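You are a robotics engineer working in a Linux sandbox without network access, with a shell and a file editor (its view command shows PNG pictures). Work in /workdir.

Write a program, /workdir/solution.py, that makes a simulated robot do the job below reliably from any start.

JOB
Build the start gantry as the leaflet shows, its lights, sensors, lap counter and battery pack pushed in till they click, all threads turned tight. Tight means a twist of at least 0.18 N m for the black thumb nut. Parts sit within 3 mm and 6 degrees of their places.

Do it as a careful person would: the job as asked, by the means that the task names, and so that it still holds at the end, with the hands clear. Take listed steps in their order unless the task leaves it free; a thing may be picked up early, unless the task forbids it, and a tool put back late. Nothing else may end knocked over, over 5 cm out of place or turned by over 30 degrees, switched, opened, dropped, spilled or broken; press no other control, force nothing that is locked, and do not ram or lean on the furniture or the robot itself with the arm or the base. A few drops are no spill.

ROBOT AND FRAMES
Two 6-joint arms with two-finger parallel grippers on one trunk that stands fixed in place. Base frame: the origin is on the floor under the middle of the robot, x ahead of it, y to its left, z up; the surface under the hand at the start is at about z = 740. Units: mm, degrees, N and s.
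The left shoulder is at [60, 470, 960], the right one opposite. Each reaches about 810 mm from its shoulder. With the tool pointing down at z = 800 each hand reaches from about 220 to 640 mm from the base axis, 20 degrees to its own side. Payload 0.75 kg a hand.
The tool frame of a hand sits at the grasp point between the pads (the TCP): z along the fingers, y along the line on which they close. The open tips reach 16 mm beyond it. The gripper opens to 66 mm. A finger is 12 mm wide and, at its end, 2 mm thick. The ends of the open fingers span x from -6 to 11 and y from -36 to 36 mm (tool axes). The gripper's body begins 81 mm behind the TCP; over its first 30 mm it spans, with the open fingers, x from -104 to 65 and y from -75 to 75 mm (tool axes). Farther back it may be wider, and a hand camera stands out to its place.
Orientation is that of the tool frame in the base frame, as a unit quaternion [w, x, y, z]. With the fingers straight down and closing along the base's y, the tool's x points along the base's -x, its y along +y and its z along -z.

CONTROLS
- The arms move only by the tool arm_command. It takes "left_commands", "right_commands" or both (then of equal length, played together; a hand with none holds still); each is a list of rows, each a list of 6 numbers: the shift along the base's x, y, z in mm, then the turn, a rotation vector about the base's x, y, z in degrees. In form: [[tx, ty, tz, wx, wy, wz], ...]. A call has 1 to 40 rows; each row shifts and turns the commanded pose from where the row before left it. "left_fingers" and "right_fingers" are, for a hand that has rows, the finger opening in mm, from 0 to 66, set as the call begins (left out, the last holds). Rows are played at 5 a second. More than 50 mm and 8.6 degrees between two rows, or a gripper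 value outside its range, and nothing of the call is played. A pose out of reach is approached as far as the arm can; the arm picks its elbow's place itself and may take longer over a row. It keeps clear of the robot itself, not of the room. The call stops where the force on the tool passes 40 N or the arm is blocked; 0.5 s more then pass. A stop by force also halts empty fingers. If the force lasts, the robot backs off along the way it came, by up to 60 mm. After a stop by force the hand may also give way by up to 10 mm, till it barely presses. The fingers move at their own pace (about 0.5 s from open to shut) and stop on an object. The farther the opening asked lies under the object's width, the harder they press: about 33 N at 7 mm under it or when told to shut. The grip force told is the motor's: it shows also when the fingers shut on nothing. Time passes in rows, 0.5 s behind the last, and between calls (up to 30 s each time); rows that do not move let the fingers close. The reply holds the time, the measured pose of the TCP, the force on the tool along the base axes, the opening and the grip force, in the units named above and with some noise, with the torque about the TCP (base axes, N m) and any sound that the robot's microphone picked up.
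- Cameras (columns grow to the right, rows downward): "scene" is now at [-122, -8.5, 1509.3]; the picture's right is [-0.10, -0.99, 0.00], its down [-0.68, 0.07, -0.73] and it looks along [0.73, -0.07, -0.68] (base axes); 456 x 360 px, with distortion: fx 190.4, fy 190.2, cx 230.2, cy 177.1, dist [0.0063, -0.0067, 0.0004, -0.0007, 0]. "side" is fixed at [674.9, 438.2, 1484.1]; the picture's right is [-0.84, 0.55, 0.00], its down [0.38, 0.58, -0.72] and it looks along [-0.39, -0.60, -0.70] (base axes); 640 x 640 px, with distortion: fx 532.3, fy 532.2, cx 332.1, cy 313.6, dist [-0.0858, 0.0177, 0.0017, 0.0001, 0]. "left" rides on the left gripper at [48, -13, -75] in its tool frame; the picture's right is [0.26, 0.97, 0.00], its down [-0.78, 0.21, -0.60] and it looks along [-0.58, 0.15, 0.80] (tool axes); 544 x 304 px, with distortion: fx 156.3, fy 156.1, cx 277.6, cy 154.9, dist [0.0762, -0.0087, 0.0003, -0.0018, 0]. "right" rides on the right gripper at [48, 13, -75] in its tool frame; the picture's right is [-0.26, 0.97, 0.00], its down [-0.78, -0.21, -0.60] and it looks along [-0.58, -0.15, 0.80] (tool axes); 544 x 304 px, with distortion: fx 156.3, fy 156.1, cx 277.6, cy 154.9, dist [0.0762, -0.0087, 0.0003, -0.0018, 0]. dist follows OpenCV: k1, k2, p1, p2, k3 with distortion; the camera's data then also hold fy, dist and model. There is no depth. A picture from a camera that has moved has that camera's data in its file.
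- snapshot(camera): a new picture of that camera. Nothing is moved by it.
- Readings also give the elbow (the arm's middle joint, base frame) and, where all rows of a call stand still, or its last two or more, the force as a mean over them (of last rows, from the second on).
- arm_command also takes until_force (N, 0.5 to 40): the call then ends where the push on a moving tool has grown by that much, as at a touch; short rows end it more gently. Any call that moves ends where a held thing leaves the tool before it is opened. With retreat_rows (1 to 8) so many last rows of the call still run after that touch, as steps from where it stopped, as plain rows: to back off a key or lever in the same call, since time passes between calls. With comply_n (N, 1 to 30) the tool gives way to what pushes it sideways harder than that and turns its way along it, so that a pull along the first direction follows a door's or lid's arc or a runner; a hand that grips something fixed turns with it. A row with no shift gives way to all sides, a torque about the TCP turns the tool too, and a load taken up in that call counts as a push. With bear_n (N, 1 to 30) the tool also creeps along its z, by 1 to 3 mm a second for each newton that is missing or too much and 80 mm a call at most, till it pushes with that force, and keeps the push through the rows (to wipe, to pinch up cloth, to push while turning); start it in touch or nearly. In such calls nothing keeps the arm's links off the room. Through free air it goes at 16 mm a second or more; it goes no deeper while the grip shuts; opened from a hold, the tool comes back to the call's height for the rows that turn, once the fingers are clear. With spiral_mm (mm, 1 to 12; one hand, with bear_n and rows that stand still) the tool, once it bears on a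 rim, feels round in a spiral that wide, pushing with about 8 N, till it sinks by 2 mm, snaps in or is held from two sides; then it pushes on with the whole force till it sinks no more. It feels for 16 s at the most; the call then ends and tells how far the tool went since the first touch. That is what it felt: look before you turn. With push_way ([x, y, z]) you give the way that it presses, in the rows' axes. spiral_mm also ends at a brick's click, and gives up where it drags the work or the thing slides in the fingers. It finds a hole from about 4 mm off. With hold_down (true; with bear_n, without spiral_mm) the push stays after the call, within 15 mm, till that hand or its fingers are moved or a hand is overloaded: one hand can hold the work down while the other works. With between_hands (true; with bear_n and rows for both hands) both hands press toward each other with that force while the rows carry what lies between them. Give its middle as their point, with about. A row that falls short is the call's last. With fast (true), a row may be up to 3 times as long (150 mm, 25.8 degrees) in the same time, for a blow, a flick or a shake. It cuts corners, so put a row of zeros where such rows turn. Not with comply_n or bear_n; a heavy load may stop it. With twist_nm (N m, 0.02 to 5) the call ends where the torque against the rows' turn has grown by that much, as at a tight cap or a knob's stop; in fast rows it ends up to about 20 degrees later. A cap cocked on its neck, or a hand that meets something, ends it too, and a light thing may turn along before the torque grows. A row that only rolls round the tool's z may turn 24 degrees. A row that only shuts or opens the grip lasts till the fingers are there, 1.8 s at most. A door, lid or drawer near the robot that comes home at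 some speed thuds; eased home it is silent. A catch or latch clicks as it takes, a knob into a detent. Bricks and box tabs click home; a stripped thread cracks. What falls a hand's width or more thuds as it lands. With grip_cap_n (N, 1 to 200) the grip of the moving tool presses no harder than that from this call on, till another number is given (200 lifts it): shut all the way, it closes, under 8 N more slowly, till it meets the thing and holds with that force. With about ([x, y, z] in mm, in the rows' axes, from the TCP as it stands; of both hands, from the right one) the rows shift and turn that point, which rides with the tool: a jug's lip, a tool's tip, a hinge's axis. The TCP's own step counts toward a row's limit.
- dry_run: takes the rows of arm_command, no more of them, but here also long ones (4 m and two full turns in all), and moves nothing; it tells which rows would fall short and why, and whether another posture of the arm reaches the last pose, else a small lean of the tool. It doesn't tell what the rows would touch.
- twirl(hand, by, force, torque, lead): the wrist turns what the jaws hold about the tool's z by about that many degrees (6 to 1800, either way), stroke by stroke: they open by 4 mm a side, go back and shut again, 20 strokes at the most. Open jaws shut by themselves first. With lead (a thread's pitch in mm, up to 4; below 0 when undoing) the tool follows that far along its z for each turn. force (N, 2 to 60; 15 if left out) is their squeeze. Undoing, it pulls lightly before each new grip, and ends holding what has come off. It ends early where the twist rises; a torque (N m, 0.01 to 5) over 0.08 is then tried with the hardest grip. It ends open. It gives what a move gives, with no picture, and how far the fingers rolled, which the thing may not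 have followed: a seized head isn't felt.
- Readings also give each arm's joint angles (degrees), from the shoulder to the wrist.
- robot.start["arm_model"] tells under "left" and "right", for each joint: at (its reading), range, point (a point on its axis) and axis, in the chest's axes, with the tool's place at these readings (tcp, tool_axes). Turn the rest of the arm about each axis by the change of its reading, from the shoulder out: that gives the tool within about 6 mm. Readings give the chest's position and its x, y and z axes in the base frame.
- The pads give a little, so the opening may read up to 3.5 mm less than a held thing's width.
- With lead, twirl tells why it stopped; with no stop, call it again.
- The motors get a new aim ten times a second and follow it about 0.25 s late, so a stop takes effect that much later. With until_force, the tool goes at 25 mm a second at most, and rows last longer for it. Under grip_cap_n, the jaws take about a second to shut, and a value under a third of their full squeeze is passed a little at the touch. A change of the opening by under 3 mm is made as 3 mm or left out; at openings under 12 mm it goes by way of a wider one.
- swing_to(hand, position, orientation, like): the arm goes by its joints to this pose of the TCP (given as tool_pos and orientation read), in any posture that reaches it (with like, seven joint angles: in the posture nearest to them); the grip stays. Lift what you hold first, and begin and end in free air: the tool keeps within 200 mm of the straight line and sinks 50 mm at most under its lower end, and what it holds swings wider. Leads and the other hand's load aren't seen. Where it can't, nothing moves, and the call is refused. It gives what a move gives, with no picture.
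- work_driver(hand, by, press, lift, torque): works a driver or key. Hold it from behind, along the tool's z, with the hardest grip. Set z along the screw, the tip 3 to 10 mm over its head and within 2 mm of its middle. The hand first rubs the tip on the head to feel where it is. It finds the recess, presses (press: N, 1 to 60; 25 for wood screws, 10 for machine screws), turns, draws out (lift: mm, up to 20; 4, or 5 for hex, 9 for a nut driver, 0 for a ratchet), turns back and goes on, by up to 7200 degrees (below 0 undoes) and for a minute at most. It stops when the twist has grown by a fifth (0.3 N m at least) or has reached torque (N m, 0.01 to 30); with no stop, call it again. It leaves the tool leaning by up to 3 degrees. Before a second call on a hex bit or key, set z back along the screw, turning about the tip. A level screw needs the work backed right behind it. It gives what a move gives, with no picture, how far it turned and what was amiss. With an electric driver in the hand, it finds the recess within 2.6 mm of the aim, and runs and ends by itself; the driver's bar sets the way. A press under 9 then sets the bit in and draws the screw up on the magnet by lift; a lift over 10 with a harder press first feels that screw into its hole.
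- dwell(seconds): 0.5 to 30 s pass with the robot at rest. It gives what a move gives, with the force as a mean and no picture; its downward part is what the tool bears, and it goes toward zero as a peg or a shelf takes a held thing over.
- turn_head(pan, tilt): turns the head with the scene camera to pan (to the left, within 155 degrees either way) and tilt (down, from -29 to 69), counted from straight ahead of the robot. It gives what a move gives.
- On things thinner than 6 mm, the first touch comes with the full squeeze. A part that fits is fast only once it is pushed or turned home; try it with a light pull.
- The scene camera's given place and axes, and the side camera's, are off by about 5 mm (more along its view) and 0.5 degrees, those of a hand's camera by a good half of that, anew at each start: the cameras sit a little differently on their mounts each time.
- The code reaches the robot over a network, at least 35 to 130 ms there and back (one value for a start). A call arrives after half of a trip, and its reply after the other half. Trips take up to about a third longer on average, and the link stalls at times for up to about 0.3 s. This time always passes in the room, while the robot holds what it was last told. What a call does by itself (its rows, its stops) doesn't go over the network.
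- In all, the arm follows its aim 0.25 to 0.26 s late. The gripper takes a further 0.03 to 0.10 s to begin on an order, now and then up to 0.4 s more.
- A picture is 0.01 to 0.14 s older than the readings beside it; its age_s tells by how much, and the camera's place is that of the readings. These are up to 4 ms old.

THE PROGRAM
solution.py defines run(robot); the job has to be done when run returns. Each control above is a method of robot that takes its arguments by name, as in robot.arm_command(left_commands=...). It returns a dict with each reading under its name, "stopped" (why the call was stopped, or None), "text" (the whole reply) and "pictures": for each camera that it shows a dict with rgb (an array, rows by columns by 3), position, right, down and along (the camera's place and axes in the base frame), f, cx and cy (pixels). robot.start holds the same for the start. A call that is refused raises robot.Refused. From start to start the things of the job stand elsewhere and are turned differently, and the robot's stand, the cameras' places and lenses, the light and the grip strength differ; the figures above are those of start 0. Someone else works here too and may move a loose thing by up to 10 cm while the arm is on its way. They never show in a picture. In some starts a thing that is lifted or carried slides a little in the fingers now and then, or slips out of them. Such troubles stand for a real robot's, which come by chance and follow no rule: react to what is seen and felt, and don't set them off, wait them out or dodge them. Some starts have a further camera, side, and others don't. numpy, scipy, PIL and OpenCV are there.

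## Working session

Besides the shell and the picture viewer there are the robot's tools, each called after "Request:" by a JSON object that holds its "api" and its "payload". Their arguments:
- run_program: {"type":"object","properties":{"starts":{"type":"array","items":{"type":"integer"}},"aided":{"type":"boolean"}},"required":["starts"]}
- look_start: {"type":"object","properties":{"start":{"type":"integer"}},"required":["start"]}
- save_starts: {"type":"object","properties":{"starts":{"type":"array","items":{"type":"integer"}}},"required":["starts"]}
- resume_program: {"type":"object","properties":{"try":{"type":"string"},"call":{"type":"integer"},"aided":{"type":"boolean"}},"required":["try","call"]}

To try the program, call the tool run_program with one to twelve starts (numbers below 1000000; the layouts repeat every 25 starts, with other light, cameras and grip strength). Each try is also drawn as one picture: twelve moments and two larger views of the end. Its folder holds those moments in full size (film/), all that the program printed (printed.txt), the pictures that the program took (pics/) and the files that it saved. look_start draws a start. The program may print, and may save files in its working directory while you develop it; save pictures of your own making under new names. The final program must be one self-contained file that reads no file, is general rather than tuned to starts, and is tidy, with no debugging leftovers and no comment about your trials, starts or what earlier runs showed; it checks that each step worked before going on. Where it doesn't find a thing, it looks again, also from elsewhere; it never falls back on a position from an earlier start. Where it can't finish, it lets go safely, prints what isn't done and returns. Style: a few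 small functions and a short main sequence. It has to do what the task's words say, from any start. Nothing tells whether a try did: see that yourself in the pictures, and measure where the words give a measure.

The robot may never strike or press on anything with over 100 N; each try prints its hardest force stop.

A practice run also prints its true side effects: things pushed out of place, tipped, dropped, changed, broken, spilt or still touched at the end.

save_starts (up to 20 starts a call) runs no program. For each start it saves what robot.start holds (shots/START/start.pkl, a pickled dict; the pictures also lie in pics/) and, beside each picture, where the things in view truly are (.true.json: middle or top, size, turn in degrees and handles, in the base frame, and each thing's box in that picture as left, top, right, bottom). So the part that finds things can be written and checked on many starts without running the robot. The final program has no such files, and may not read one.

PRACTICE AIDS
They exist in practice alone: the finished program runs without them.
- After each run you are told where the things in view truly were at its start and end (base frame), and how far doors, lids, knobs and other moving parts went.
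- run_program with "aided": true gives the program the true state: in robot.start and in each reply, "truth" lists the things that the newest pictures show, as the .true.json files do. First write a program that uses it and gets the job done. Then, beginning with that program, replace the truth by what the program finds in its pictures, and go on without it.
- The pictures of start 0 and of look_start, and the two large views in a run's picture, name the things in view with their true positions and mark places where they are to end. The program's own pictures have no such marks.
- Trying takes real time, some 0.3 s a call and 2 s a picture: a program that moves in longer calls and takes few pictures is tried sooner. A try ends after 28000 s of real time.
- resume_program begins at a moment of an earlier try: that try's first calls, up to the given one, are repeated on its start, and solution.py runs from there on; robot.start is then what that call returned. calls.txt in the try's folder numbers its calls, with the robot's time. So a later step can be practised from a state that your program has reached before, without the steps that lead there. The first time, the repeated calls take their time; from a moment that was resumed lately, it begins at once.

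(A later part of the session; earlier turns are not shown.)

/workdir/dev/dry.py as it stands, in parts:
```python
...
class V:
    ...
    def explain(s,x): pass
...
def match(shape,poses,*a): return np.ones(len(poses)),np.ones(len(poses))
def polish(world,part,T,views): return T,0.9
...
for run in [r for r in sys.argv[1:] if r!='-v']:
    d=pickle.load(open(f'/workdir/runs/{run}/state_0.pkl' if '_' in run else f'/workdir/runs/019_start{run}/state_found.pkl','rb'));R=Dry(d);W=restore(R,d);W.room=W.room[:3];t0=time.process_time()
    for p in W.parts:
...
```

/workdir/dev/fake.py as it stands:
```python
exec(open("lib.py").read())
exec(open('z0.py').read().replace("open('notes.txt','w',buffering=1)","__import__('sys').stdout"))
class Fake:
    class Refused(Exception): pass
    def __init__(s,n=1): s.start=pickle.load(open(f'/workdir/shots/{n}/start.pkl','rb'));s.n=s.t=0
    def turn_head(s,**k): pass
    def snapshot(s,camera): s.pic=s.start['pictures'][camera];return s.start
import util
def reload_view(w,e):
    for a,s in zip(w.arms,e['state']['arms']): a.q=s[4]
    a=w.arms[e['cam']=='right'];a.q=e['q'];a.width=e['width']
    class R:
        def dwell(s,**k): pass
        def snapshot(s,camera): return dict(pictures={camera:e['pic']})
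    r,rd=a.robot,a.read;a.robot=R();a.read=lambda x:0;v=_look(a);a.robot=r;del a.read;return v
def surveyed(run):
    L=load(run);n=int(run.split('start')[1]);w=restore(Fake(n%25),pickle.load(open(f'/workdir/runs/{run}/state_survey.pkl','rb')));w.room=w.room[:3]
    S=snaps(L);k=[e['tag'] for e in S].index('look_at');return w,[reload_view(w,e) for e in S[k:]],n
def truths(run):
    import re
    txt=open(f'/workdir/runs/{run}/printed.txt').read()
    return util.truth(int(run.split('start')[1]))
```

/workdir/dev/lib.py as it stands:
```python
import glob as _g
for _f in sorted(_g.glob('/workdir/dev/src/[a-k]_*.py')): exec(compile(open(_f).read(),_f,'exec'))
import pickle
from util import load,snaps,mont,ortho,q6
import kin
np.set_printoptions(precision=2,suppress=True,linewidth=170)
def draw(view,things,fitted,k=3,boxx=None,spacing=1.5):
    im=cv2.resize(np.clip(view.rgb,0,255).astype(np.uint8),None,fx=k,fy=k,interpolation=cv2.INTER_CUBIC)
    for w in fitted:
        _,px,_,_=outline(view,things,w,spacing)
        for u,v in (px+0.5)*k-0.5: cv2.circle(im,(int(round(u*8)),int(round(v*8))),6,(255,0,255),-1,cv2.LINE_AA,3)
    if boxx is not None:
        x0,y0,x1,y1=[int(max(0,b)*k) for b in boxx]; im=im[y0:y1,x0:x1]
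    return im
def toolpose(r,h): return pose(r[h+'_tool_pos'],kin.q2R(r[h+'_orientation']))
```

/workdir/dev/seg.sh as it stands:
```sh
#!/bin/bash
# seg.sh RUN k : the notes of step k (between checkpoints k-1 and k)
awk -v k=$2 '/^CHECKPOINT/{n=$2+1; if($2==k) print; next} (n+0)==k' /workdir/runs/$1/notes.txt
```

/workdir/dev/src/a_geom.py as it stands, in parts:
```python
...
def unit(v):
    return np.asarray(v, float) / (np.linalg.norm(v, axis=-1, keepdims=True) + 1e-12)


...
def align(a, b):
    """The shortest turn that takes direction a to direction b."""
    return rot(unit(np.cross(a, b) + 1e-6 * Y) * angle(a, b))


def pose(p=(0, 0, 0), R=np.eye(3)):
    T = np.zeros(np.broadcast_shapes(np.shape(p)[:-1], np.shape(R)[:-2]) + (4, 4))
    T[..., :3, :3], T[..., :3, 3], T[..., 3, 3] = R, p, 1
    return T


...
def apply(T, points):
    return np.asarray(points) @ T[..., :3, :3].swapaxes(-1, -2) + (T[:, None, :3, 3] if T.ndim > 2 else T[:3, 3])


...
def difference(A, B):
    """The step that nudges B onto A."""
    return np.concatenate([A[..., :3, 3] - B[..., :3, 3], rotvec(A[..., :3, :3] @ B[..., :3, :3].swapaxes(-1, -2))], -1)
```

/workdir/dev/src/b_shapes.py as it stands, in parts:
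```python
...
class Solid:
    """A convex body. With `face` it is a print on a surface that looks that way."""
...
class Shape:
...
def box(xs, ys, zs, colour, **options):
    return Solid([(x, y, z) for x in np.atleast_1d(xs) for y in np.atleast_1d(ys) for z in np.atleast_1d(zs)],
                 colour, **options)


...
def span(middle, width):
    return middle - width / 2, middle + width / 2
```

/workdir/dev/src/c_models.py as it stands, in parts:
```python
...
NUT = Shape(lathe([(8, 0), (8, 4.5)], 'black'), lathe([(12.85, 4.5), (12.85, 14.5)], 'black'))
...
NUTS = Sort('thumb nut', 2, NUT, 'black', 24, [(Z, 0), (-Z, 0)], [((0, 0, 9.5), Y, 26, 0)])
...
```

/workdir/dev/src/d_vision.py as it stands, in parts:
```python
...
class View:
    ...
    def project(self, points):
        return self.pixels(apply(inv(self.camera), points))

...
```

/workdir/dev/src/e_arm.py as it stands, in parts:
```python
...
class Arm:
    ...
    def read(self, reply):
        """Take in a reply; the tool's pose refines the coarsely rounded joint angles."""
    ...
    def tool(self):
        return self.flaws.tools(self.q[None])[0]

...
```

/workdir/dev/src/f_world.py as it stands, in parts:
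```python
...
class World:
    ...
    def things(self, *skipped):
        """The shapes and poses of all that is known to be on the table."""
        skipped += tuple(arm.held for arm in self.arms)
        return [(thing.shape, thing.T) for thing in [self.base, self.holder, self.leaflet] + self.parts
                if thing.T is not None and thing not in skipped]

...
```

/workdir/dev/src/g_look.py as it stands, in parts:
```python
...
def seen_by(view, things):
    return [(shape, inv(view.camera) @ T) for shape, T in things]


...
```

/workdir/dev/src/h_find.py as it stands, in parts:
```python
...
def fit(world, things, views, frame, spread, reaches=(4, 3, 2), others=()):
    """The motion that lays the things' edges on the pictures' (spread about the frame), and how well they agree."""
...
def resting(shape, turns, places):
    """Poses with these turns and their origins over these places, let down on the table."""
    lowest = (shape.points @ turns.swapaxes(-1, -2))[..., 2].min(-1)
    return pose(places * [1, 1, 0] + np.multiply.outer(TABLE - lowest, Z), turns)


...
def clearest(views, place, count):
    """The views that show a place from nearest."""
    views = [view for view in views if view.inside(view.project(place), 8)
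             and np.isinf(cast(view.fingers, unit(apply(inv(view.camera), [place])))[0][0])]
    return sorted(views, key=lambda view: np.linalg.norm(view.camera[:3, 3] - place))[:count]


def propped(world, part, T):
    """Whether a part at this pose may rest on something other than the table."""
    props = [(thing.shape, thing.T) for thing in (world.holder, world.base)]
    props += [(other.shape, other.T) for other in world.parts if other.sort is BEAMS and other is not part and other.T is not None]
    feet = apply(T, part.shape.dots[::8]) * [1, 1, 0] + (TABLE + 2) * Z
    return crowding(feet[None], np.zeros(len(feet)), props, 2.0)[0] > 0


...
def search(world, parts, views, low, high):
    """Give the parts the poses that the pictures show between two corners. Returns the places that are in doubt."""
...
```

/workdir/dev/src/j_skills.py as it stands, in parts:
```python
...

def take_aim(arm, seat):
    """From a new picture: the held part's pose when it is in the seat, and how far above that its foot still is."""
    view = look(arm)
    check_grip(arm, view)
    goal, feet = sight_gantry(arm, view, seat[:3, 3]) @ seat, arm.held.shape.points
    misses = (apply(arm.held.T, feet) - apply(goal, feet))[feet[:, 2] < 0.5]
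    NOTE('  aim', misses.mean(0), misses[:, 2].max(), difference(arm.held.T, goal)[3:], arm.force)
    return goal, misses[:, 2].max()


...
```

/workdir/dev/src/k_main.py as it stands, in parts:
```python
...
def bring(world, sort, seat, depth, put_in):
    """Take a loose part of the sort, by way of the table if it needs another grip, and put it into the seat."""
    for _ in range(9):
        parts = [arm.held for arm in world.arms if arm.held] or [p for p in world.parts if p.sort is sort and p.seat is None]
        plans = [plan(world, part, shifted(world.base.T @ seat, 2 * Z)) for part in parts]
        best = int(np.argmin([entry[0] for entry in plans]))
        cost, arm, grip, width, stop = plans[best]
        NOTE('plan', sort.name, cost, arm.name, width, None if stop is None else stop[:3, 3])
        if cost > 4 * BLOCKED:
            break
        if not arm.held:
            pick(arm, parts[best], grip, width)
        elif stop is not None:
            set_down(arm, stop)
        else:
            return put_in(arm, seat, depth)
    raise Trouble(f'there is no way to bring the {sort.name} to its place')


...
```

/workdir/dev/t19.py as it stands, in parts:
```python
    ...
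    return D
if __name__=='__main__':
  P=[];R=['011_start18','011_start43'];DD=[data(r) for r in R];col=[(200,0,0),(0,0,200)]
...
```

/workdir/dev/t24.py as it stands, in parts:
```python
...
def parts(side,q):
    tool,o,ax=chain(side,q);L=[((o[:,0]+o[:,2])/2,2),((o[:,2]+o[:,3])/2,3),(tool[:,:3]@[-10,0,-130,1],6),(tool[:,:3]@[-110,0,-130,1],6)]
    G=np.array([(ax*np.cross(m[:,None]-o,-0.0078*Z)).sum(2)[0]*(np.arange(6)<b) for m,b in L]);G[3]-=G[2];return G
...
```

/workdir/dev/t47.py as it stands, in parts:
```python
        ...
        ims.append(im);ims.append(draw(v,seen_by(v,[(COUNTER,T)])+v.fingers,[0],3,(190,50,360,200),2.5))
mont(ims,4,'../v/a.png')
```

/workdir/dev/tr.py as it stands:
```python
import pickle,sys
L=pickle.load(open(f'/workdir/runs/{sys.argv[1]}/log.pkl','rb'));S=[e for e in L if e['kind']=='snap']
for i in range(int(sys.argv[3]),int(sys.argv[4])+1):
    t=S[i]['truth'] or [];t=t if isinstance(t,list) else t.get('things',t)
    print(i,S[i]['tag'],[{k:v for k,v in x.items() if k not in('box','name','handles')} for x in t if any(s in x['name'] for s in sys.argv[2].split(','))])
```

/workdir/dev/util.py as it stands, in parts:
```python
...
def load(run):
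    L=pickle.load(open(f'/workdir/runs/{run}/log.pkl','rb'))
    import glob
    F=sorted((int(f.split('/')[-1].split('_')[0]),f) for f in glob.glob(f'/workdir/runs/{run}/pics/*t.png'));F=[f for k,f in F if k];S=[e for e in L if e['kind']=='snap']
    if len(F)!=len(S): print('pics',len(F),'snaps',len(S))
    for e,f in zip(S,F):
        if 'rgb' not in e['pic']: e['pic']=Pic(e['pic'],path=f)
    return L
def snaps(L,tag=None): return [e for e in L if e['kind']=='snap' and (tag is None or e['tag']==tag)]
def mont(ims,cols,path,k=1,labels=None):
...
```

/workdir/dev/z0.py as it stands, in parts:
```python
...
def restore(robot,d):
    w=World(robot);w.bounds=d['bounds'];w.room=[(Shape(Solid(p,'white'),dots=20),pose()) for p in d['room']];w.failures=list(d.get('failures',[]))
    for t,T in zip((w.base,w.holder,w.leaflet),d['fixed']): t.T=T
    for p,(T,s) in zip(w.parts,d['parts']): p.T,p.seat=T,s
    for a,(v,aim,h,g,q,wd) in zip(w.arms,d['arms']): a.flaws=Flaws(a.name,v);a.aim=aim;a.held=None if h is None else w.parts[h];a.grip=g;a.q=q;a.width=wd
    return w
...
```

```bash
cd /workdir/dev; cat > t45.py <<'E'
exec(open("fake.py").read())
import sys
def NOTE(*a): pass
def loaded(run):
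    L=load(run);n=int(run.split('start')[1]);w=restore(Fake(n%25),pickle.load(open(f'/workdir/runs/{run}/state_0.pkl','rb')))
    S=snaps(L);tags=[e['tag'] for e in S];k=tags.index('look_at');m=tags.index('pick');return w,[reload_view(w,e) for e in S[k:m]],n
if __name__=='__main__':
  for run in sys.argv[1:]:
    w,views,n=loaded(run)
    for p in [p for p in w.parts if p.sort is NUTS]:
        mid=apply(p.T,NUT.middle);vs=clearest(views,mid,4);out=[]
        for v in vs: v.explain(seen_by(v,w.things(p))+v.fingers)
        for up in (Z,-Z):
            T0=resting(NUT,align(up,Z),mid);T,a=polish(w,p,T0,vs);sc,seen=match(NUT,T[None],vs)
            out.append('a %.2f m %.2f dz %.1f'%(a,sc[0]/(seen[0]+20),T[2,3]-T0[2,3]))
        print(run,int(p.T[2,2].round()),mid.round(),out,[int(np.linalg.norm(v.camera[:3,3]-mid)) for v in vs])
E
python t45.py 023_start130 023_start131 023_start133 023_start135 023_start136 023_start137 023_start138; python - <<'E'
import json,glob,collections
c=collections.Counter()
for f in glob.glob('/workdir/shots/*/pics/*scene.true.json'):
    d=json.load(open(f))
    for v in d.values():
        if isinstance(v,list):
            for t in v:
                if isinstance(t,dict) and 'nut' in t.get('name',''): c[t.get('tilt')]+=1
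print(c)
E
```

```text
023_start130 1 [417. 158. 747.] ['a 0.65 m 0.72 dz -0.7', 'a 0.64 m 0.73 dz 2.8'] [248, 249, 251, 275]
023_start130 -1 [527. 129. 749.] ['a 0.75 m 0.79 dz -0.4', 'a 0.71 m 0.84 dz 1.1'] [228, 236, 263, 274]
023_start131 1 [341. 276. 748.] ['a 0.89 m 0.41 dz 0.3', 'a 0.86 m 0.44 dz 3.5'] [232, 253, 284]
023_start131 -1 [379. 185. 752.] ['a 0.90 m 0.54 dz 0.6', 'a 0.90 m 0.54 dz 4.9'] [241, 256, 269, 301]
023_start133 -1 [536. 180. 751.] ['a 0.93 m 0.71 dz 0.5', 'a 0.89 m 0.75 dz 3.8'] [237, 240, 302, 364]
023_start133 1 [357. 162. 747.] ['a 0.89 m 0.82 dz -0.4', 'a 0.88 m 0.87 dz 3.7'] [262, 269, 305, 316]
023_start135 1 [617. 203. 747.] ['a 0.57 m 0.76 dz 0.1', 'a 0.50 m 0.78 dz 1.9'] [253, 271, 325, 425]
023_start135 1 [299. 137. 749.] ['a 0.91 m 0.80 dz 2.0', 'a 0.80 m 0.81 dz 3.9'] [244, 290, 298, 303]
023_start136 1 [470. 190. 747.] ['a 0.66 m 0.49 dz -0.3', 'a 0.56 m 0.54 dz 2.6'] [236, 251, 259, 286]
023_start136 -1 [286. 177. 747.] ['a 0.78 m 0.40 dz -0.4', 'a 0.76 m 0.48 dz -0.0'] [260]
023_start137 1 [400. 218. 748.] ['a 0.83 m 0.19 dz 0.3', 'a 0.83 m 0.17 dz 4.1'] [244, 261, 262, 275]
023_start137 1 [448. 271. 747.] ['a 0.91 m 0.33 dz -0.5', 'a 0.89 m 0.30 dz 3.3'] [235, 239, 244, 264]
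023_start138 1 [348. 232. 747.] ['a 0.91 m 0.14 dz -0.2', 'a 0.89 m 0.12 dz 3.9'] [229, 268, 278, 296]
023_start138 1 [481. 176. 748.] ['a 0.93 m 0.81 dz 0.3', 'a 0.86 m 0.82 dz 3.8'] [234, 240, 272, 278]
Counter({0: 50})
```

```bash
cd /workdir/dev; grep -H "^pick" ../runs/02[23]_*/notes.txt | sed 's/.*runs.//; s/.notes.txt:pick//' | awk '{n=split($0,a," lean ");split(a[2],b," ");if(b[2]+0.5*b[3]<0.85) print}' | cut -c1-130; for a in "127 10" "138 12" "137 5"; do set -- $a; echo == $a; ./seg.sh 023_start$1 $2 | grep -B7 -A3 TROUBLE | grep -v settle| cut -c1-150; done
```

```text
022_start100 lap counter left lean 31.73 0.50 0.08 [1.6, -3.6, -2.2, -1.1, -1.3, 1.8]
022_start103 lap counter right lean 30.01 0.70 0.08 [-1.4, 0.7, -0.3, 0.2, -0.4, -0.5]
023_start126 lane sensor right lean 31.08 0.43 0.82 [0.0, 0.5, -2.3, -0.2, 0.3, -0.7]
023_start126 lap counter right lean 35.88 0.58 -0.14 [-3.0, 0.6, -0.4, 2.0, 7.3, -1.0]
023_start126 lap counter right lean 45.30 0.25 -0.29 [-0.1, -2.7, -1.2, 1.8, -1.7, -0.9]
023_start126 lap counter right lean 36.19 0.59 -0.39 [-0.8, 1.7, -1.7, 3.8, 1.3, 0.8]
023_start126 lap counter right lean 36.07 0.58 -0.26 [-0.8, 0.8, -1.5, 2.2, 1.9, 0.5]
023_start126 lap counter right lean 36.16 0.56 -0.29 [-1.6, 0.8, -1.6, 3.4, 2.6, 1.2]
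023_start127 green light right lean 19.00 0.00 -1.00 [0.2, 0.2, 1.1, -0.1, 0.0, -0.0]
023_start127 lap counter left lean 0.17 0.56 0.49 [0.4, 0.9, -1.9, 0.1, 0.2, 0.2]
023_start127 battery pack right lean 44.19 0.66 0.14 [1.8, 2.8, -0.0, -0.4, -0.7, 1.6]
023_start135 thumb nut left lean 30.01 0.79 -0.07 [-0.3, 0.3, 0.3, 0.0, 0.0, 0.1]
023_start136 post right lean 14.69 0.46 0.72 [1.0, 0.8, 0.5, -0.4, 0.3, -0.3]
023_start137 thumb nut left lean 15.00 0.00 -1.00 [1.1, -0.3, 0.5, 0.0, 0.1, -0.0]
023_start137 lap counter right lean 8.01 0.29 0.94 [2.0, -0.4, -0.5, 0.9, -6.1, 0.0]
023_start137 lap counter right lean 7.61 0.23 0.95 [1.3, 0.2, -1.0, -0.4, -2.6, 0.1]
023_start137 lap counter right lean 7.66 0.22 0.95 [1.2, 0.3, -1.3, 0.3, -3.2, 0.3]
023_start137 lap counter right lean 7.55 0.20 0.95 [1.2, 0.4, -1.1, -0.8, -2.4, -0.1]
023_start137 lap counter right lean 7.65 0.19 0.95 [1.0, 0.4, -1.2, -0.2, -2.6, 0.4]
023_start137 lap counter right lean 7.82 0.22 0.95 [1.1, 0.7, -1.5, -0.5, -2.7, 0.2]
023_start137 lap counter right lean 7.67 0.26 0.94 [0.9, 0.6, -1.4, 0.0, -2.8, 0.2]
023_start137 lap counter right lean 7.79 0.20 0.95 [0.9, 0.2, -1.2, 0.1, -2.6, 0.0]
023_start138 green light right lean 6.19 0.42 0.59 [0.6, -0.8, 1.2, -3.1, 5.0, 0.3]
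023_start138 lap counter left lean 0.29 0.50 0.49 [2.1, -1.3, -2.5, -0.2, -0.2, 0.2]
== 127 10
plan green light 3.35 right 22 None
 # 120 call 748 t 1761.40
pick green light right lean 19.00 0.00 -1.00 [0.2, 0.2, 1.1, -0.1, 0.0, -0.0]
** TROUBLE the green light is not where it was
  found green light [(1.04, 437, -493, 751)]
plan green light 3.36 right 22 None
 # 124 call 765 t 1792.50
== 138 12
plan battery pack 6.22 right 26.50 None
 # 105 call 681 t 1564.10
pick battery pack right lean 29.96 0.70 0.42 [-0.4, 0.7, 1.0, -0.0, -0.3, -0.3]
  miss [4.9, 3.1, 2.5, 0.6, -0.8, -0.3]
** TROUBLE the battery pack is not where it was
  found battery pack [(1.16, 261, -224, 750)]
plan battery pack 7.03 right 26.50 None
 # 109 call 703 t 1603.00
== 137 5
plan thumb nut 5.69 left 26 [296.0, -6.0, 740.0]
 # 88 call 443 t 1051.90
pick thumb nut left lean 15.00 0.00 -1.00 [1.1, -0.3, 0.5, 0.0, 0.1, -0.0]
** TROUBLE the thumb nut is not where it was
  found thumb nut [(1.26, 533, 251, 747)]
plan thumb nut 5.69 left 26 [296.0, -6.0, 740.0]
 # 92 call 459 t 1074.40
```

```bash
cd /workdir/dev; for r in 126 137; do ./seg.sh 023_start$r 11 | grep -E "^ #|^pick|found|^plan" | head -9 | cut -c1-200;done;  python tr.py 023_start137 counter 140 141 | cut -c1-400; python tr.py 023_start126 counter 140 150 | cut -c1-400 | tail -2
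```

```text
plan lap counter 5.67 right 54 None
 # 126 call 764 t 1802.20
pick lap counter right lean 35.88 0.58 -0.14 [-3.0, 0.6, -0.4, 2.0, 7.3, -1.0]
  found lap counter [(0.61, 427, -322, 767), (0.68, 429, -319, 763), (0.03, 555, -331, 762), (0.66, 429, -322, 767)]
  found lap counter [(0.54, 426, -322, 767), (0.54, 426, -322, 767), (0.08, 555, -331, 762), (0.54, 426, -322, 767)]
  found lap counter [(0.58, 425, -322, 767), (0.64, 427, -322, 767), (0.12, 564, -310, 763), (0.64, 427, -322, 767)]
  found lap counter [(0.59, 425, -322, 767), (0.6, 426, -322, 767), (0.38, 549, -328, 765), (0.06, 466, -210, 760)]
  found lap counter [(0.62, 426, -321, 765), (0.62, 426, -321, 765), (0.3, 549, -329, 764), (0.6, 425, -321, 766)]
  found lap counter [(0.6, 431, -319, 763), (0.55, 423, -322, 767), (0.27, 549, -328, 764), (0.44, 433, -328, 758)]
plan lap counter 7.76 right 54 [296.0, 6.0, 740.0]
 # 128 call 758 t 1793.30
pick lap counter right lean 8.01 0.29 0.94 [2.0, -0.4, -0.5, 0.9, -6.1, 0.0]
  found lap counter [(0.73, 411, -339, 764), (0.58, 411, -340, 763), (0.09, 569, -319, 763), (0.65, 411, -339, 764)]
  found lap counter [(0.8, 411, -339, 764)]
plan lap counter 7.74 right 54 [296.0, 6.0, 740.0]
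 # 133 call 775 t 1829.20
pick lap counter right lean 7.61 0.23 0.95 [1.3, 0.2, -1.0, -0.4, -2.6, 0.1]
  found lap counter [(0.73, 411, -340, 764), (0.68, 411, -340, 764), (0.42, 410, -348, 756), (0.15, 567, -324, 763)]
140 look_at [{'centre': [405.0, -336.0, 766.0], 'size': [54.0, 18.0, 46.0], 'yaw': -90.0, 'tilt': 24, 'foot_top_z': [741.0, 790.0]}]
141 look_at [{'centre': [405.0, -336.0, 766.0], 'size': [54.0, 18.0, 46.0], 'yaw': -90.0, 'tilt': 24, 'foot_top_z': [741.0, 790.0]}]
149 look_at [{'centre': [428.0, -314.0, 769.0], 'size': [54.0, 18.0, 46.0], 'yaw': -90.0, 'tilt': 0, 'foot_top_z': [746.0, 792.0]}]
150 look_at [{'centre': [428.0, -314.0, 769.0], 'size': [54.0, 18.0, 46.0], 'yaw': -90.0, 'tilt': 0, 'foot_top_z': [746.0, 792.0]}]
```

```bash
cd /workdir/dev; cat > ov2.py <<'E'
"""ov2.py SORTNAME [-n] RUN:idx ... : crops round a part with overlay (state's pose)"""
exec(open("fake.py").read())
import sys
def NOTE(*a): pass
ims=[];lab=[];cache={}
for a in sys.argv[2:]:
    if a[0]=='-': continue
    run,i=a.split(':');S=cache.setdefault(run,None) or snaps(load(run));cache[run]=S;e=S[int(i)];w=restore(Fake(int(run.split('start')[1])%25),e['state']);v=reload_view(w,e)
    p=w.holder if sys.argv[1]=='holder' else [p for p in w.parts if sys.argv[1] in p.sort.name and p.seat is None][0]
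    if p.T is None: p.T=pickle.load(open(f'/workdir/runs/{run}/state_0.pkl','rb'))['parts'][w.parts.index(p)][0]
    c=apply(p.T,p.shape.middle);u,vv=v.project(c);r=max(25,int(156*(p.shape.radius+22)/np.linalg.norm(c-v.camera[:3,3])));sc=seen_by(v,w.things())+v.fingers;K=330/r
    im=draw(v,sc,[] if '-n' in sys.argv else range(len(sc)),K,(u-r,vv-r,u+r,vv+r),3);ims.append(cv2.resize(im,(660,660)));lab.append(a)
mont(ims,3,'../v/a.png',labels=lab)
E
python ov2.py counter 023_start137:128 023_start137:129 023_start137:132 023_start126:126 023_start126:127 023_start126:130
```

```text
(no output)
```

View /workdir/v/a.png

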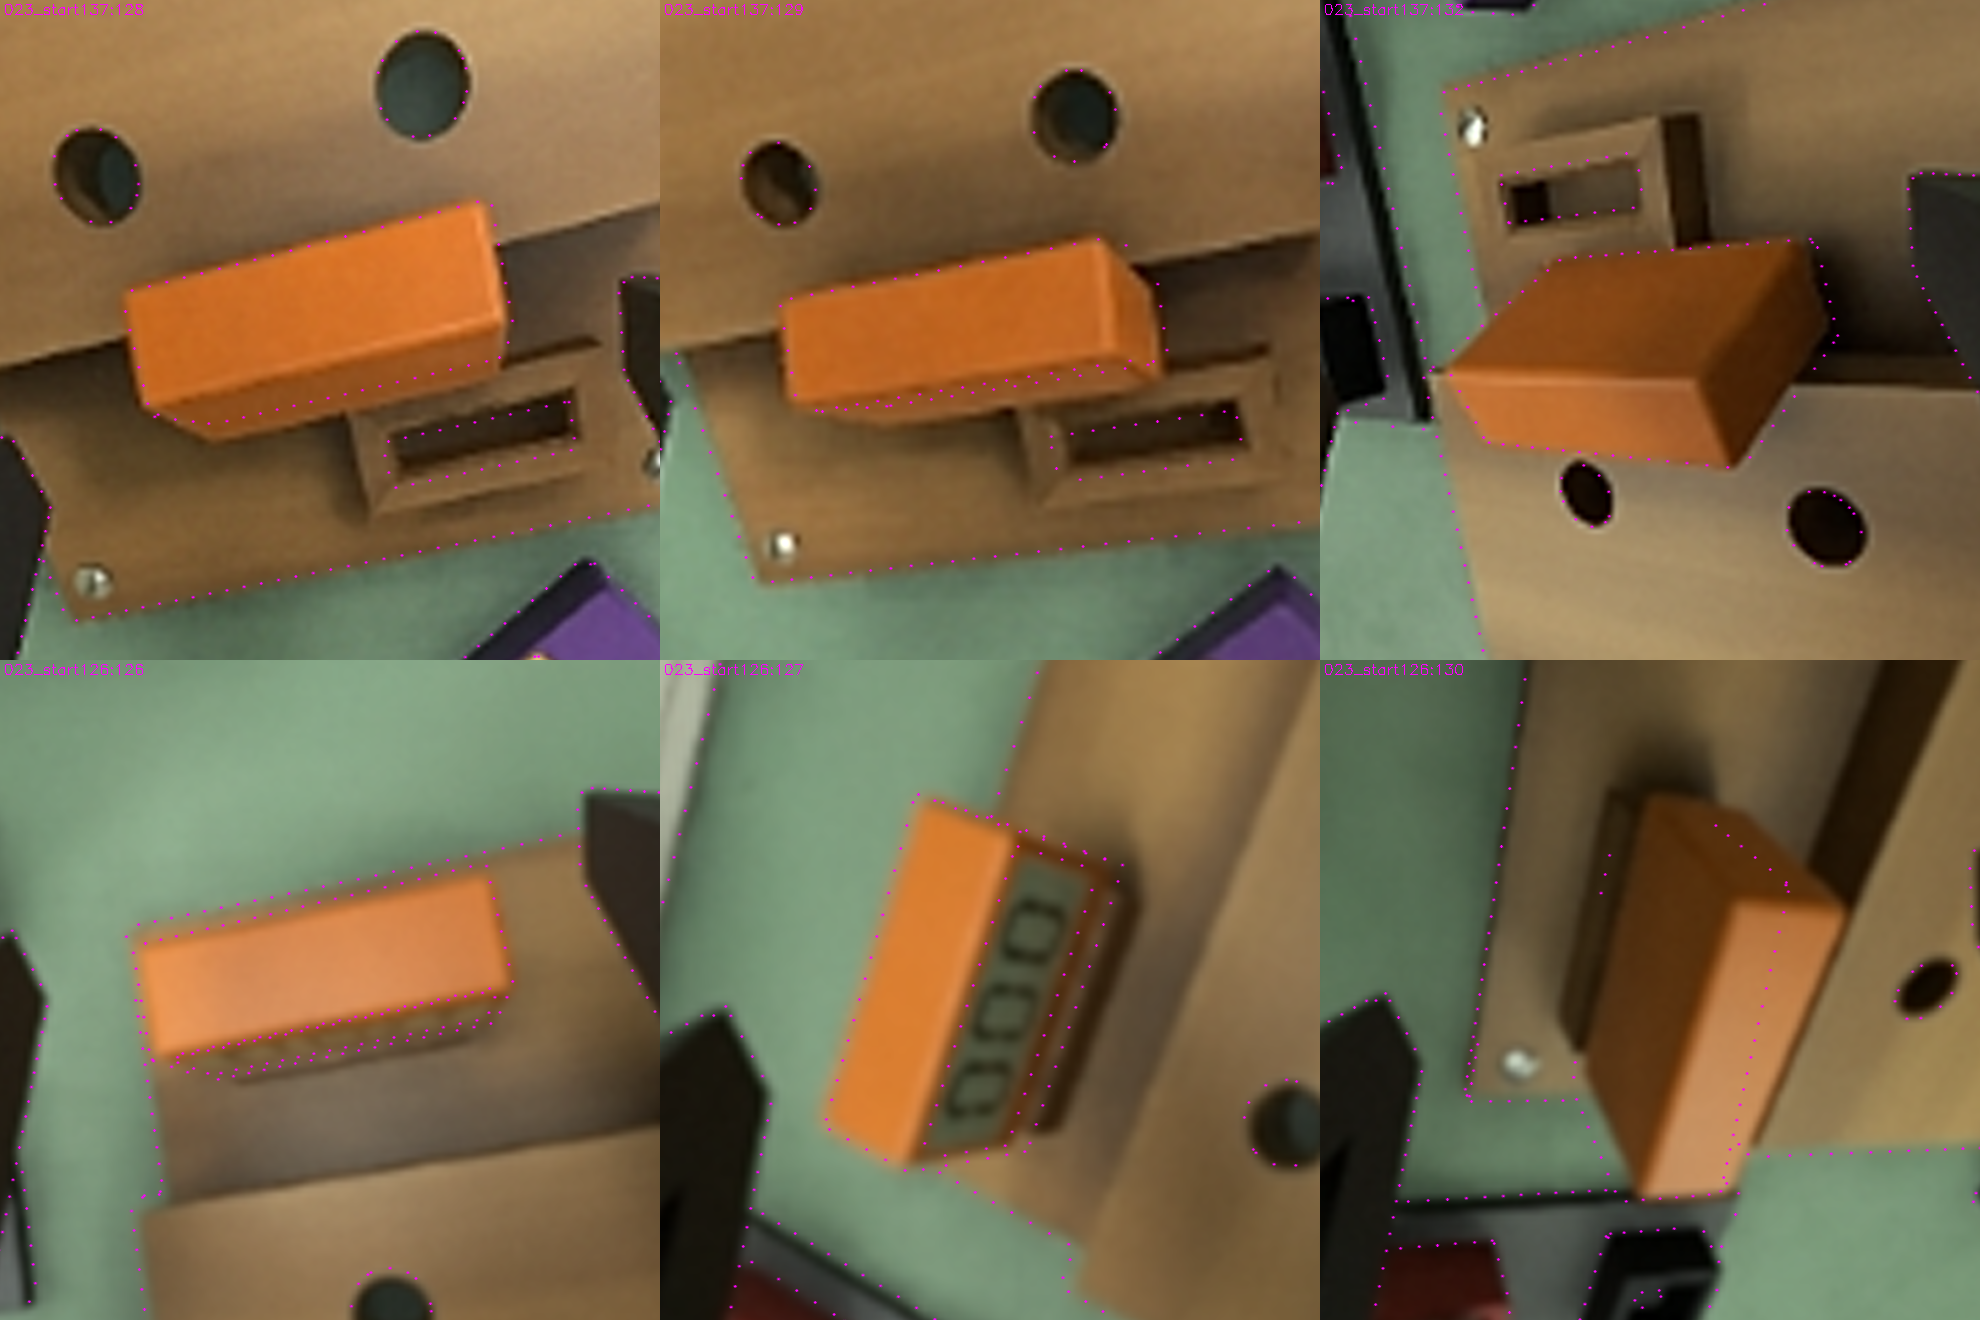

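```bash
cd /workdir/dev; cat > t46.py <<'E'
"""t46.py SORT RUN... : re-locates a sort from the first pictures of a run, verbosely"""
exec(open("t45.py").read().split("if __name__")[0])
_polish=polish
def polish(world,part,T,views):
    T2,a=_polish(world,part,T,views);sc,seen=match(part.shape,T2[None],views)
    print('    x',T2[:3,0].round(2),'z',T2[:3,2].round(2),apply(T2,part.shape.middle).round(),'agree %.2f score %.0f seen %.0f'%(a,sc[0],seen[0]));return T2,a
ims=[]
for run in sys.argv[2:]:
    w,views,n=loaded(run);p=[p for p in w.parts if sys.argv[1] in p.sort.name][0];mid=apply(p.T,p.shape.middle);print(run,len(views),'had',p.T[:3,0].round(2),p.T[:3,2].round(2),mid.round())
    t0=time.process_time();search(w,[p],views,mid-60,mid+60);print('  got',p.T[:3,0].round(2),p.T[:3,2].round(2),apply(p.T,p.shape.middle).round(),'%.1f s'%(time.process_time()-t0))
    for v in clearest(views,mid,4):
        u,vv=v.project(mid);r=int(156*(p.shape.radius+15)/np.linalg.norm(mid-v.camera[:3,3]));sc=seen_by(v,[(p.shape,p.T)]+w.things(p))+v.fingers
        ims.append(cv2.resize(draw(v,sc,[0],200/r,(u-r,vv-r,u+r,vv+r),2),(400,400)))
mont(ims,4,'../v/a.png')
E
python t46.py counter 023_start137 023_start126 023_start130 023_start127
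```

```text
023_start137 36 had [0.96 0.   0.27] [-0.27  0.    0.96] [ 410. -338.  763.]
    x [0.96 0.   0.28] z [-0.28  0.    0.96] [ 410. -339.  763.] agree 0.56 score 4238 seen 7438
    x [0.96 0.01 0.28] z [-0.28  0.    0.96] [ 410. -339.  763.] agree 0.55 score 4237 seen 7438
    x [ 0.87 -0.28  0.41] z [-0.4  -0.89  0.22] [ 415. -335.  769.] agree 0.11 score 2488 seen 7018
  got [0.96 0.   0.28] [-0.28  0.    0.96] [ 410. -339.  763.] 4.0 s
023_start126 37 had [ 1.    0.03 -0.03] [0.03 0.02 1.  ] [ 426. -322.  767.]
    x [ 0.99  0.01 -0.11] z [0.11 0.   0.99] [ 425. -322.  767.] agree 0.37 score 4831 seen 8112
    x [ 0.99  0.01 -0.11] z [0.11 0.   0.99] [ 425. -322.  767.] agree 0.34 score 4886 seen 8147
    x [ 1.    0.   -0.02] z [ 0.   -1.    0.02] [ 427. -326.  762.] agree 0.25 score 2682 seen 6522
    x [ 0.99  0.01 -0.11] z [0.11 0.   0.99] [ 425. -322.  767.] agree 0.36 score 4830 seen 8113
    x [ 1.    0.01 -0.04] z [-0.01  1.    0.01] [ 426. -329.  762.] agree 0.22 score 2632 seen 6689
    x [ 1.   -0.07 -0.  ] z [-0.07 -0.98  0.21] [ 426. -312.  765.] agree 0.24 score 2535 seen 6866
    x [1.   0.   0.04] z [-0.01  1.    0.09] [ 428. -333.  763.] agree 0.24 score 2881 seen 6891
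    x [1.   0.02 0.03] z [ 0.02 -1.    0.04] [ 428. -315.  763.] agree 0.27 score 2717 seen 6521
    x [ 1.    0.01 -0.04] z [-0.01  1.    0.  ] [ 426. -329.  763.] agree 0.22 score 2609 seen 6697
    x [ 0.99  0.01 -0.11] z [0.11 0.   0.99] [ 425. -322.  767.] agree 0.35 score 4853 seen 8116
    x [1.   0.03 0.03] z [-0.03  0.04  1.  ] [ 428. -322.  767.] agree 0.37 score 5289 seen 7998
    x [1.   0.   0.04] z [-0.01  1.    0.09] [ 428. -333.  763.] agree 0.25 score 2928 seen 6893
  got [1.   0.03 0.03] [-0.03  0.04  1.  ] [ 428. -322.  767.] 7.7 s
023_start130 15 had [-0.95 -0.   -0.3 ] [-0.3  -0.    0.95] [ 435. -321.  767.]
    x [-0.95  0.   -0.32] z [-0.32  0.02  0.95] [ 436. -321.  767.] agree 0.75 score 501 seen 932
    x [ 1.    0.05 -0.01] z [ 0.01 -0.11  0.99] [ 427. -319.  770.] agree 0.45 score 465 seen 1460
    x [-0.93 -0.01 -0.37] z [ 0.11 -0.96 -0.26] [ 437. -319.  766.] agree 0.50 score 313 seen 863
  got [-0.95  0.   -0.32] [-0.32  0.02  0.95] [ 436. -321.  767.] 1.5 s
023_start127 34 had [-1.   -0.06 -0.  ] [-0.   -0.01  1.  ] [ 271. -439.  761.]
    x [-1.   -0.06 -0.  ] z [-0. -0.  1.] [ 271. -439.  761.] agree 0.39 score 3085 seen 6545
    x [-1.   -0.06 -0.  ] z [-0.   -0.01  1.  ] [ 271. -439.  761.] agree 0.40 score 3081 seen 6539
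    x [-0.98 -0.22  0.  ] z [-0.22  0.98  0.01] [ 270. -437.  769.] agree 0.12 score 512 seen 6652
    x [-1.   -0.06 -0.  ] z [-0. -0.  1.] [ 271. -439.  761.] agree 0.40 score 3093 seen 6542
    x [1.   0.05 0.  ] z [-0.   -0.01  1.  ] [ 271. -439.  761.] agree 0.39 score 820 seen 6143
    x [-0.95  0.3   0.  ] z [-0.3  -0.95 -0.  ] [ 276. -432.  766.] agree 0.10 score 686 seen 6578
    x [-1.   -0.06 -0.  ] z [-0. -0.  1.] [ 271. -439.  761.] agree 0.39 score 3084 seen 6544
    x [-1.   -0.06 -0.  ] z [-0. -0.  1.] [ 271. -439.  761.] agree 0.39 score 3087 seen 6536
    x [-1.   -0.06 -0.  ] z [-0. -0.  1.] [ 271. -439.  761.] agree 0.40 score 3067 seen 6535
    x [-1.   -0.06 -0.  ] z [-0. -0.  1.] [ 271. -439.  761.] agree 0.40 score 3086 seen 6549
    x [1.   0.05 0.  ] z [-0.   -0.01  1.  ] [ 271. -439.  761.] agree 0.41 score 871 seen 6141
    x [-0.97  0.25  0.  ] z [ 0.25  0.97 -0.  ] [ 267. -442.  765.] agree 0.11 score 967 seen 6231
  got [-1.   -0.06 -0.  ] [-0. -0.  1.] [ 271. -439.  761.] 5.8 s
```

View /workdir/v/a.png

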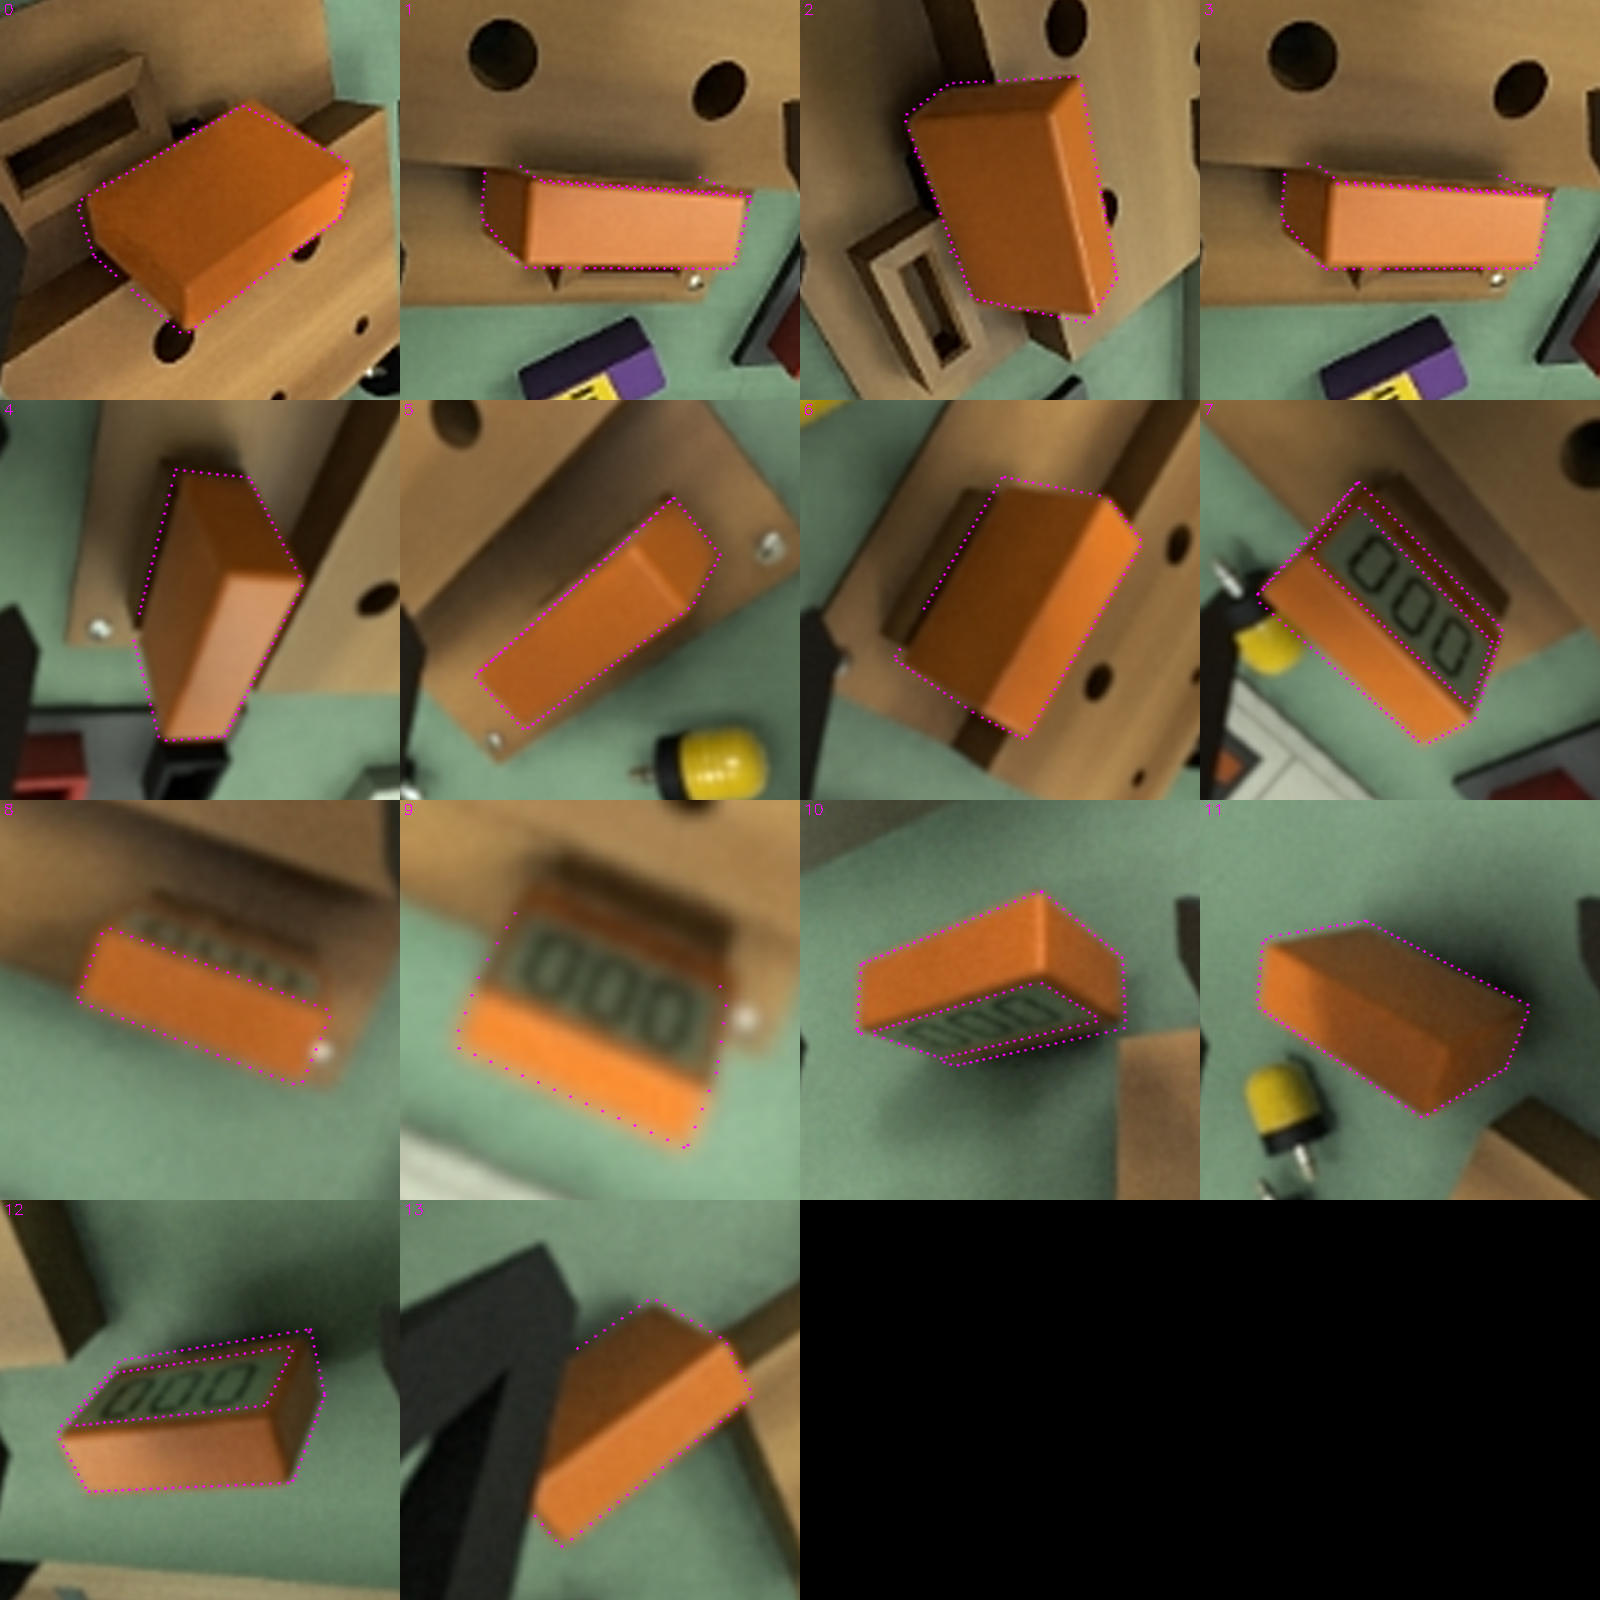

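```bash
cd /workdir/dev; cat > t47.py <<'E'
exec(open("fake.py").read())
import sys,glob
def NOTE(*a): pass
def gather(name):
    out=[]
    for run in [r.split('/')[-1] for r in sorted(glob.glob('/workdir/runs/02[23]_*'))]:
        L=load(run);S=snaps(L);n=int(run.split('start')[1]);F=Fake(n%25);k=0
        for e in S:
            if e['tag'] in('pick','take_aim','set_down') or e['tag']=='look_at' and n==127:
                st=e['state'];held=st['arms'][e['cam']=='right'][2]
                w=restore(F,st);a=w.arms[e['cam']=='right'];a.q=e['q']
                for p in w.parts:
                    if name in p.sort.name and p.seat is None:
                        if p.T is None: p.T=pickle.load(open(f'/workdir/runs/{run}/state_0.pkl','rb'))['parts'][w.parts.index(p)][0]
                        if a.held is p: p.T=a.tool@a.grip
                        elif propped(w,p,p.T) or a.held: continue
                        if np.linalg.norm(apply(p.T,p.shape.middle)-a.tool[:3,3])<(110 if e['tag']=='look_at' else 70) and k<6:
                            out.append((w,p,reload_view(w,e),run,a.held is p));k+=1
        del L,S
    return out
def bevelled(xs,ys,zs,c,colour):
    cs=np.array([(x,y,z) for x in xs for y in ys for z in zs],float);s=np.sign(cs-cs.mean(0))
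    return Solid(np.vstack([cs-c*s*(1-e) for e in np.eye(3)]),colour) if c else Solid(cs,colour)
def rate(data,shape):
    r=[]
    for w,p,v,run,held in data:
        p.shape=shape;m=pose(apply(p.T,shape.middle));mo,a=fit(w,[p],[v],m,[3,3,3,4,4,4],(4,3,2));d=difference(mo@m,m)
        r.append((a,d[:3]@unit(m[:3,3]-v.camera[:3,3]),held))
    r=np.array(r);return 'agree %.3f (held %.3f) depth %.2f (held %.2f)'%(r[:,0].mean(),r[r[:,2]>0,0].mean(),np.median(r[r[:,2]==0,1]),np.median(r[r[:,2]>0,1]))
if __name__=='__main__':
  D=gather('counter');print(len(D))
  def C(c=0,dw=50,z0=18,z1=44,pw=31,sh=0): return Shape(box(span(0,8),span(0,pw),(0,10.5),'black'),bevelled(span(0,18-sh),span(0,54-sh),(10+sh/2,46-sh/2),c,'orange'),box(-9.05,span(0,dw),(z0,z1),'olive',face=-X))
  for k in [{},dict(c=0.6),dict(c=1.0),dict(c=1.4),dict(c=1,sh=0.5),dict(c=1,dw=48),dict(c=1,dw=46),dict(c=1,z0=17),dict(c=1,z0=19),dict(c=1,z1=43),dict(c=1,z1=42),dict(c=1,pw=30),dict(c=1,pw=32)]: print(k,rate(D,C(**k)),flush=True)
  D=gather('battery');print(len(D))
  def B(c=0,w=26.5,d=17.5,lw=23,z0=18.5,z1=45): return Shape(bevelled(span(0,d),span(0,w),(0,48),c,'purple'),box(-d/2-0.05,span(0,lw),(z0,z1),'yellow',face=-X))
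  for k in [{},dict(c=0.6),dict(c=1.0),dict(c=1.4),dict(c=.6,w=26,d=17),dict(c=.6,lw=22),dict(c=.6,z0=19.5),dict(c=.6,z1=44)]: print(k,rate(D,B(**k)),flush=True)
E
python t47.py
```

```text
30
{} agree 0.560 (held 0.535) depth 2.17 (held 0.39)
{'c': 0.6} agree 0.567 (held 0.547) depth 1.43 (held -0.62)
{'c': 1.0} agree 0.572 (held 0.547) depth 0.85 (held -1.31)
{'c': 1.4} agree 0.576 (held 0.550) depth 0.10 (held -1.98)
{'c': 1, 'sh': 0.5} agree 0.571 (held 0.544) depth -0.61 (held -2.50)
{'c': 1, 'dw': 48} agree 0.571 (held 0.549) depth 0.67 (held -1.31)
{'c': 1, 'dw': 46} agree 0.569 (held 0.550) depth 0.70 (held -1.31)
{'c': 1, 'z0': 17} agree 0.572 (held 0.546) depth 0.81 (held -1.31)
{'c': 1, 'z0': 19} agree 0.581 (held 0.547) depth 0.85 (held -1.31)
{'c': 1, 'z1': 43} agree 0.565 (held 0.538) depth 0.99 (held -1.29)
{'c': 1, 'z1': 42} agree 0.559 (held 0.536) depth 0.63 (held -1.31)
{'c': 1, 'pw': 30} agree 0.567 (held 0.545) depth 0.79 (held -1.32)
{'c': 1, 'pw': 32} agree 0.558 (held 0.537) depth 0.74 (held -1.31)
27
{} agree 0.630 (held 0.576) depth 1.73 (held 0.82)
{'c': 0.6} agree 0.646 (held 0.586) depth 1.37 (held 0.05)
{'c': 1.0} agree 0.663 (held 0.605) depth 0.52 (held -0.57)
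{'c': 1.4} agree 0.666 (held 0.604) depth -0.17 (held -1.06)
{'c': 0.6, 'w': 26, 'd': 17} agree 0.651 (held 0.600) depth 0.34 (held -1.33)
{'c': 0.6, 'lw': 22} agree 0.590 (held 0.533) depth 1.43 (held 0.12)
{'c': 0.6, 'z0': 19.5} agree 0.630 (held 0.562) depth 0.35 (held -0.10)
{'c': 0.6, 'z1': 44} agree 0.617 (held 0.558) depth 0.52 (held 0.07)
```

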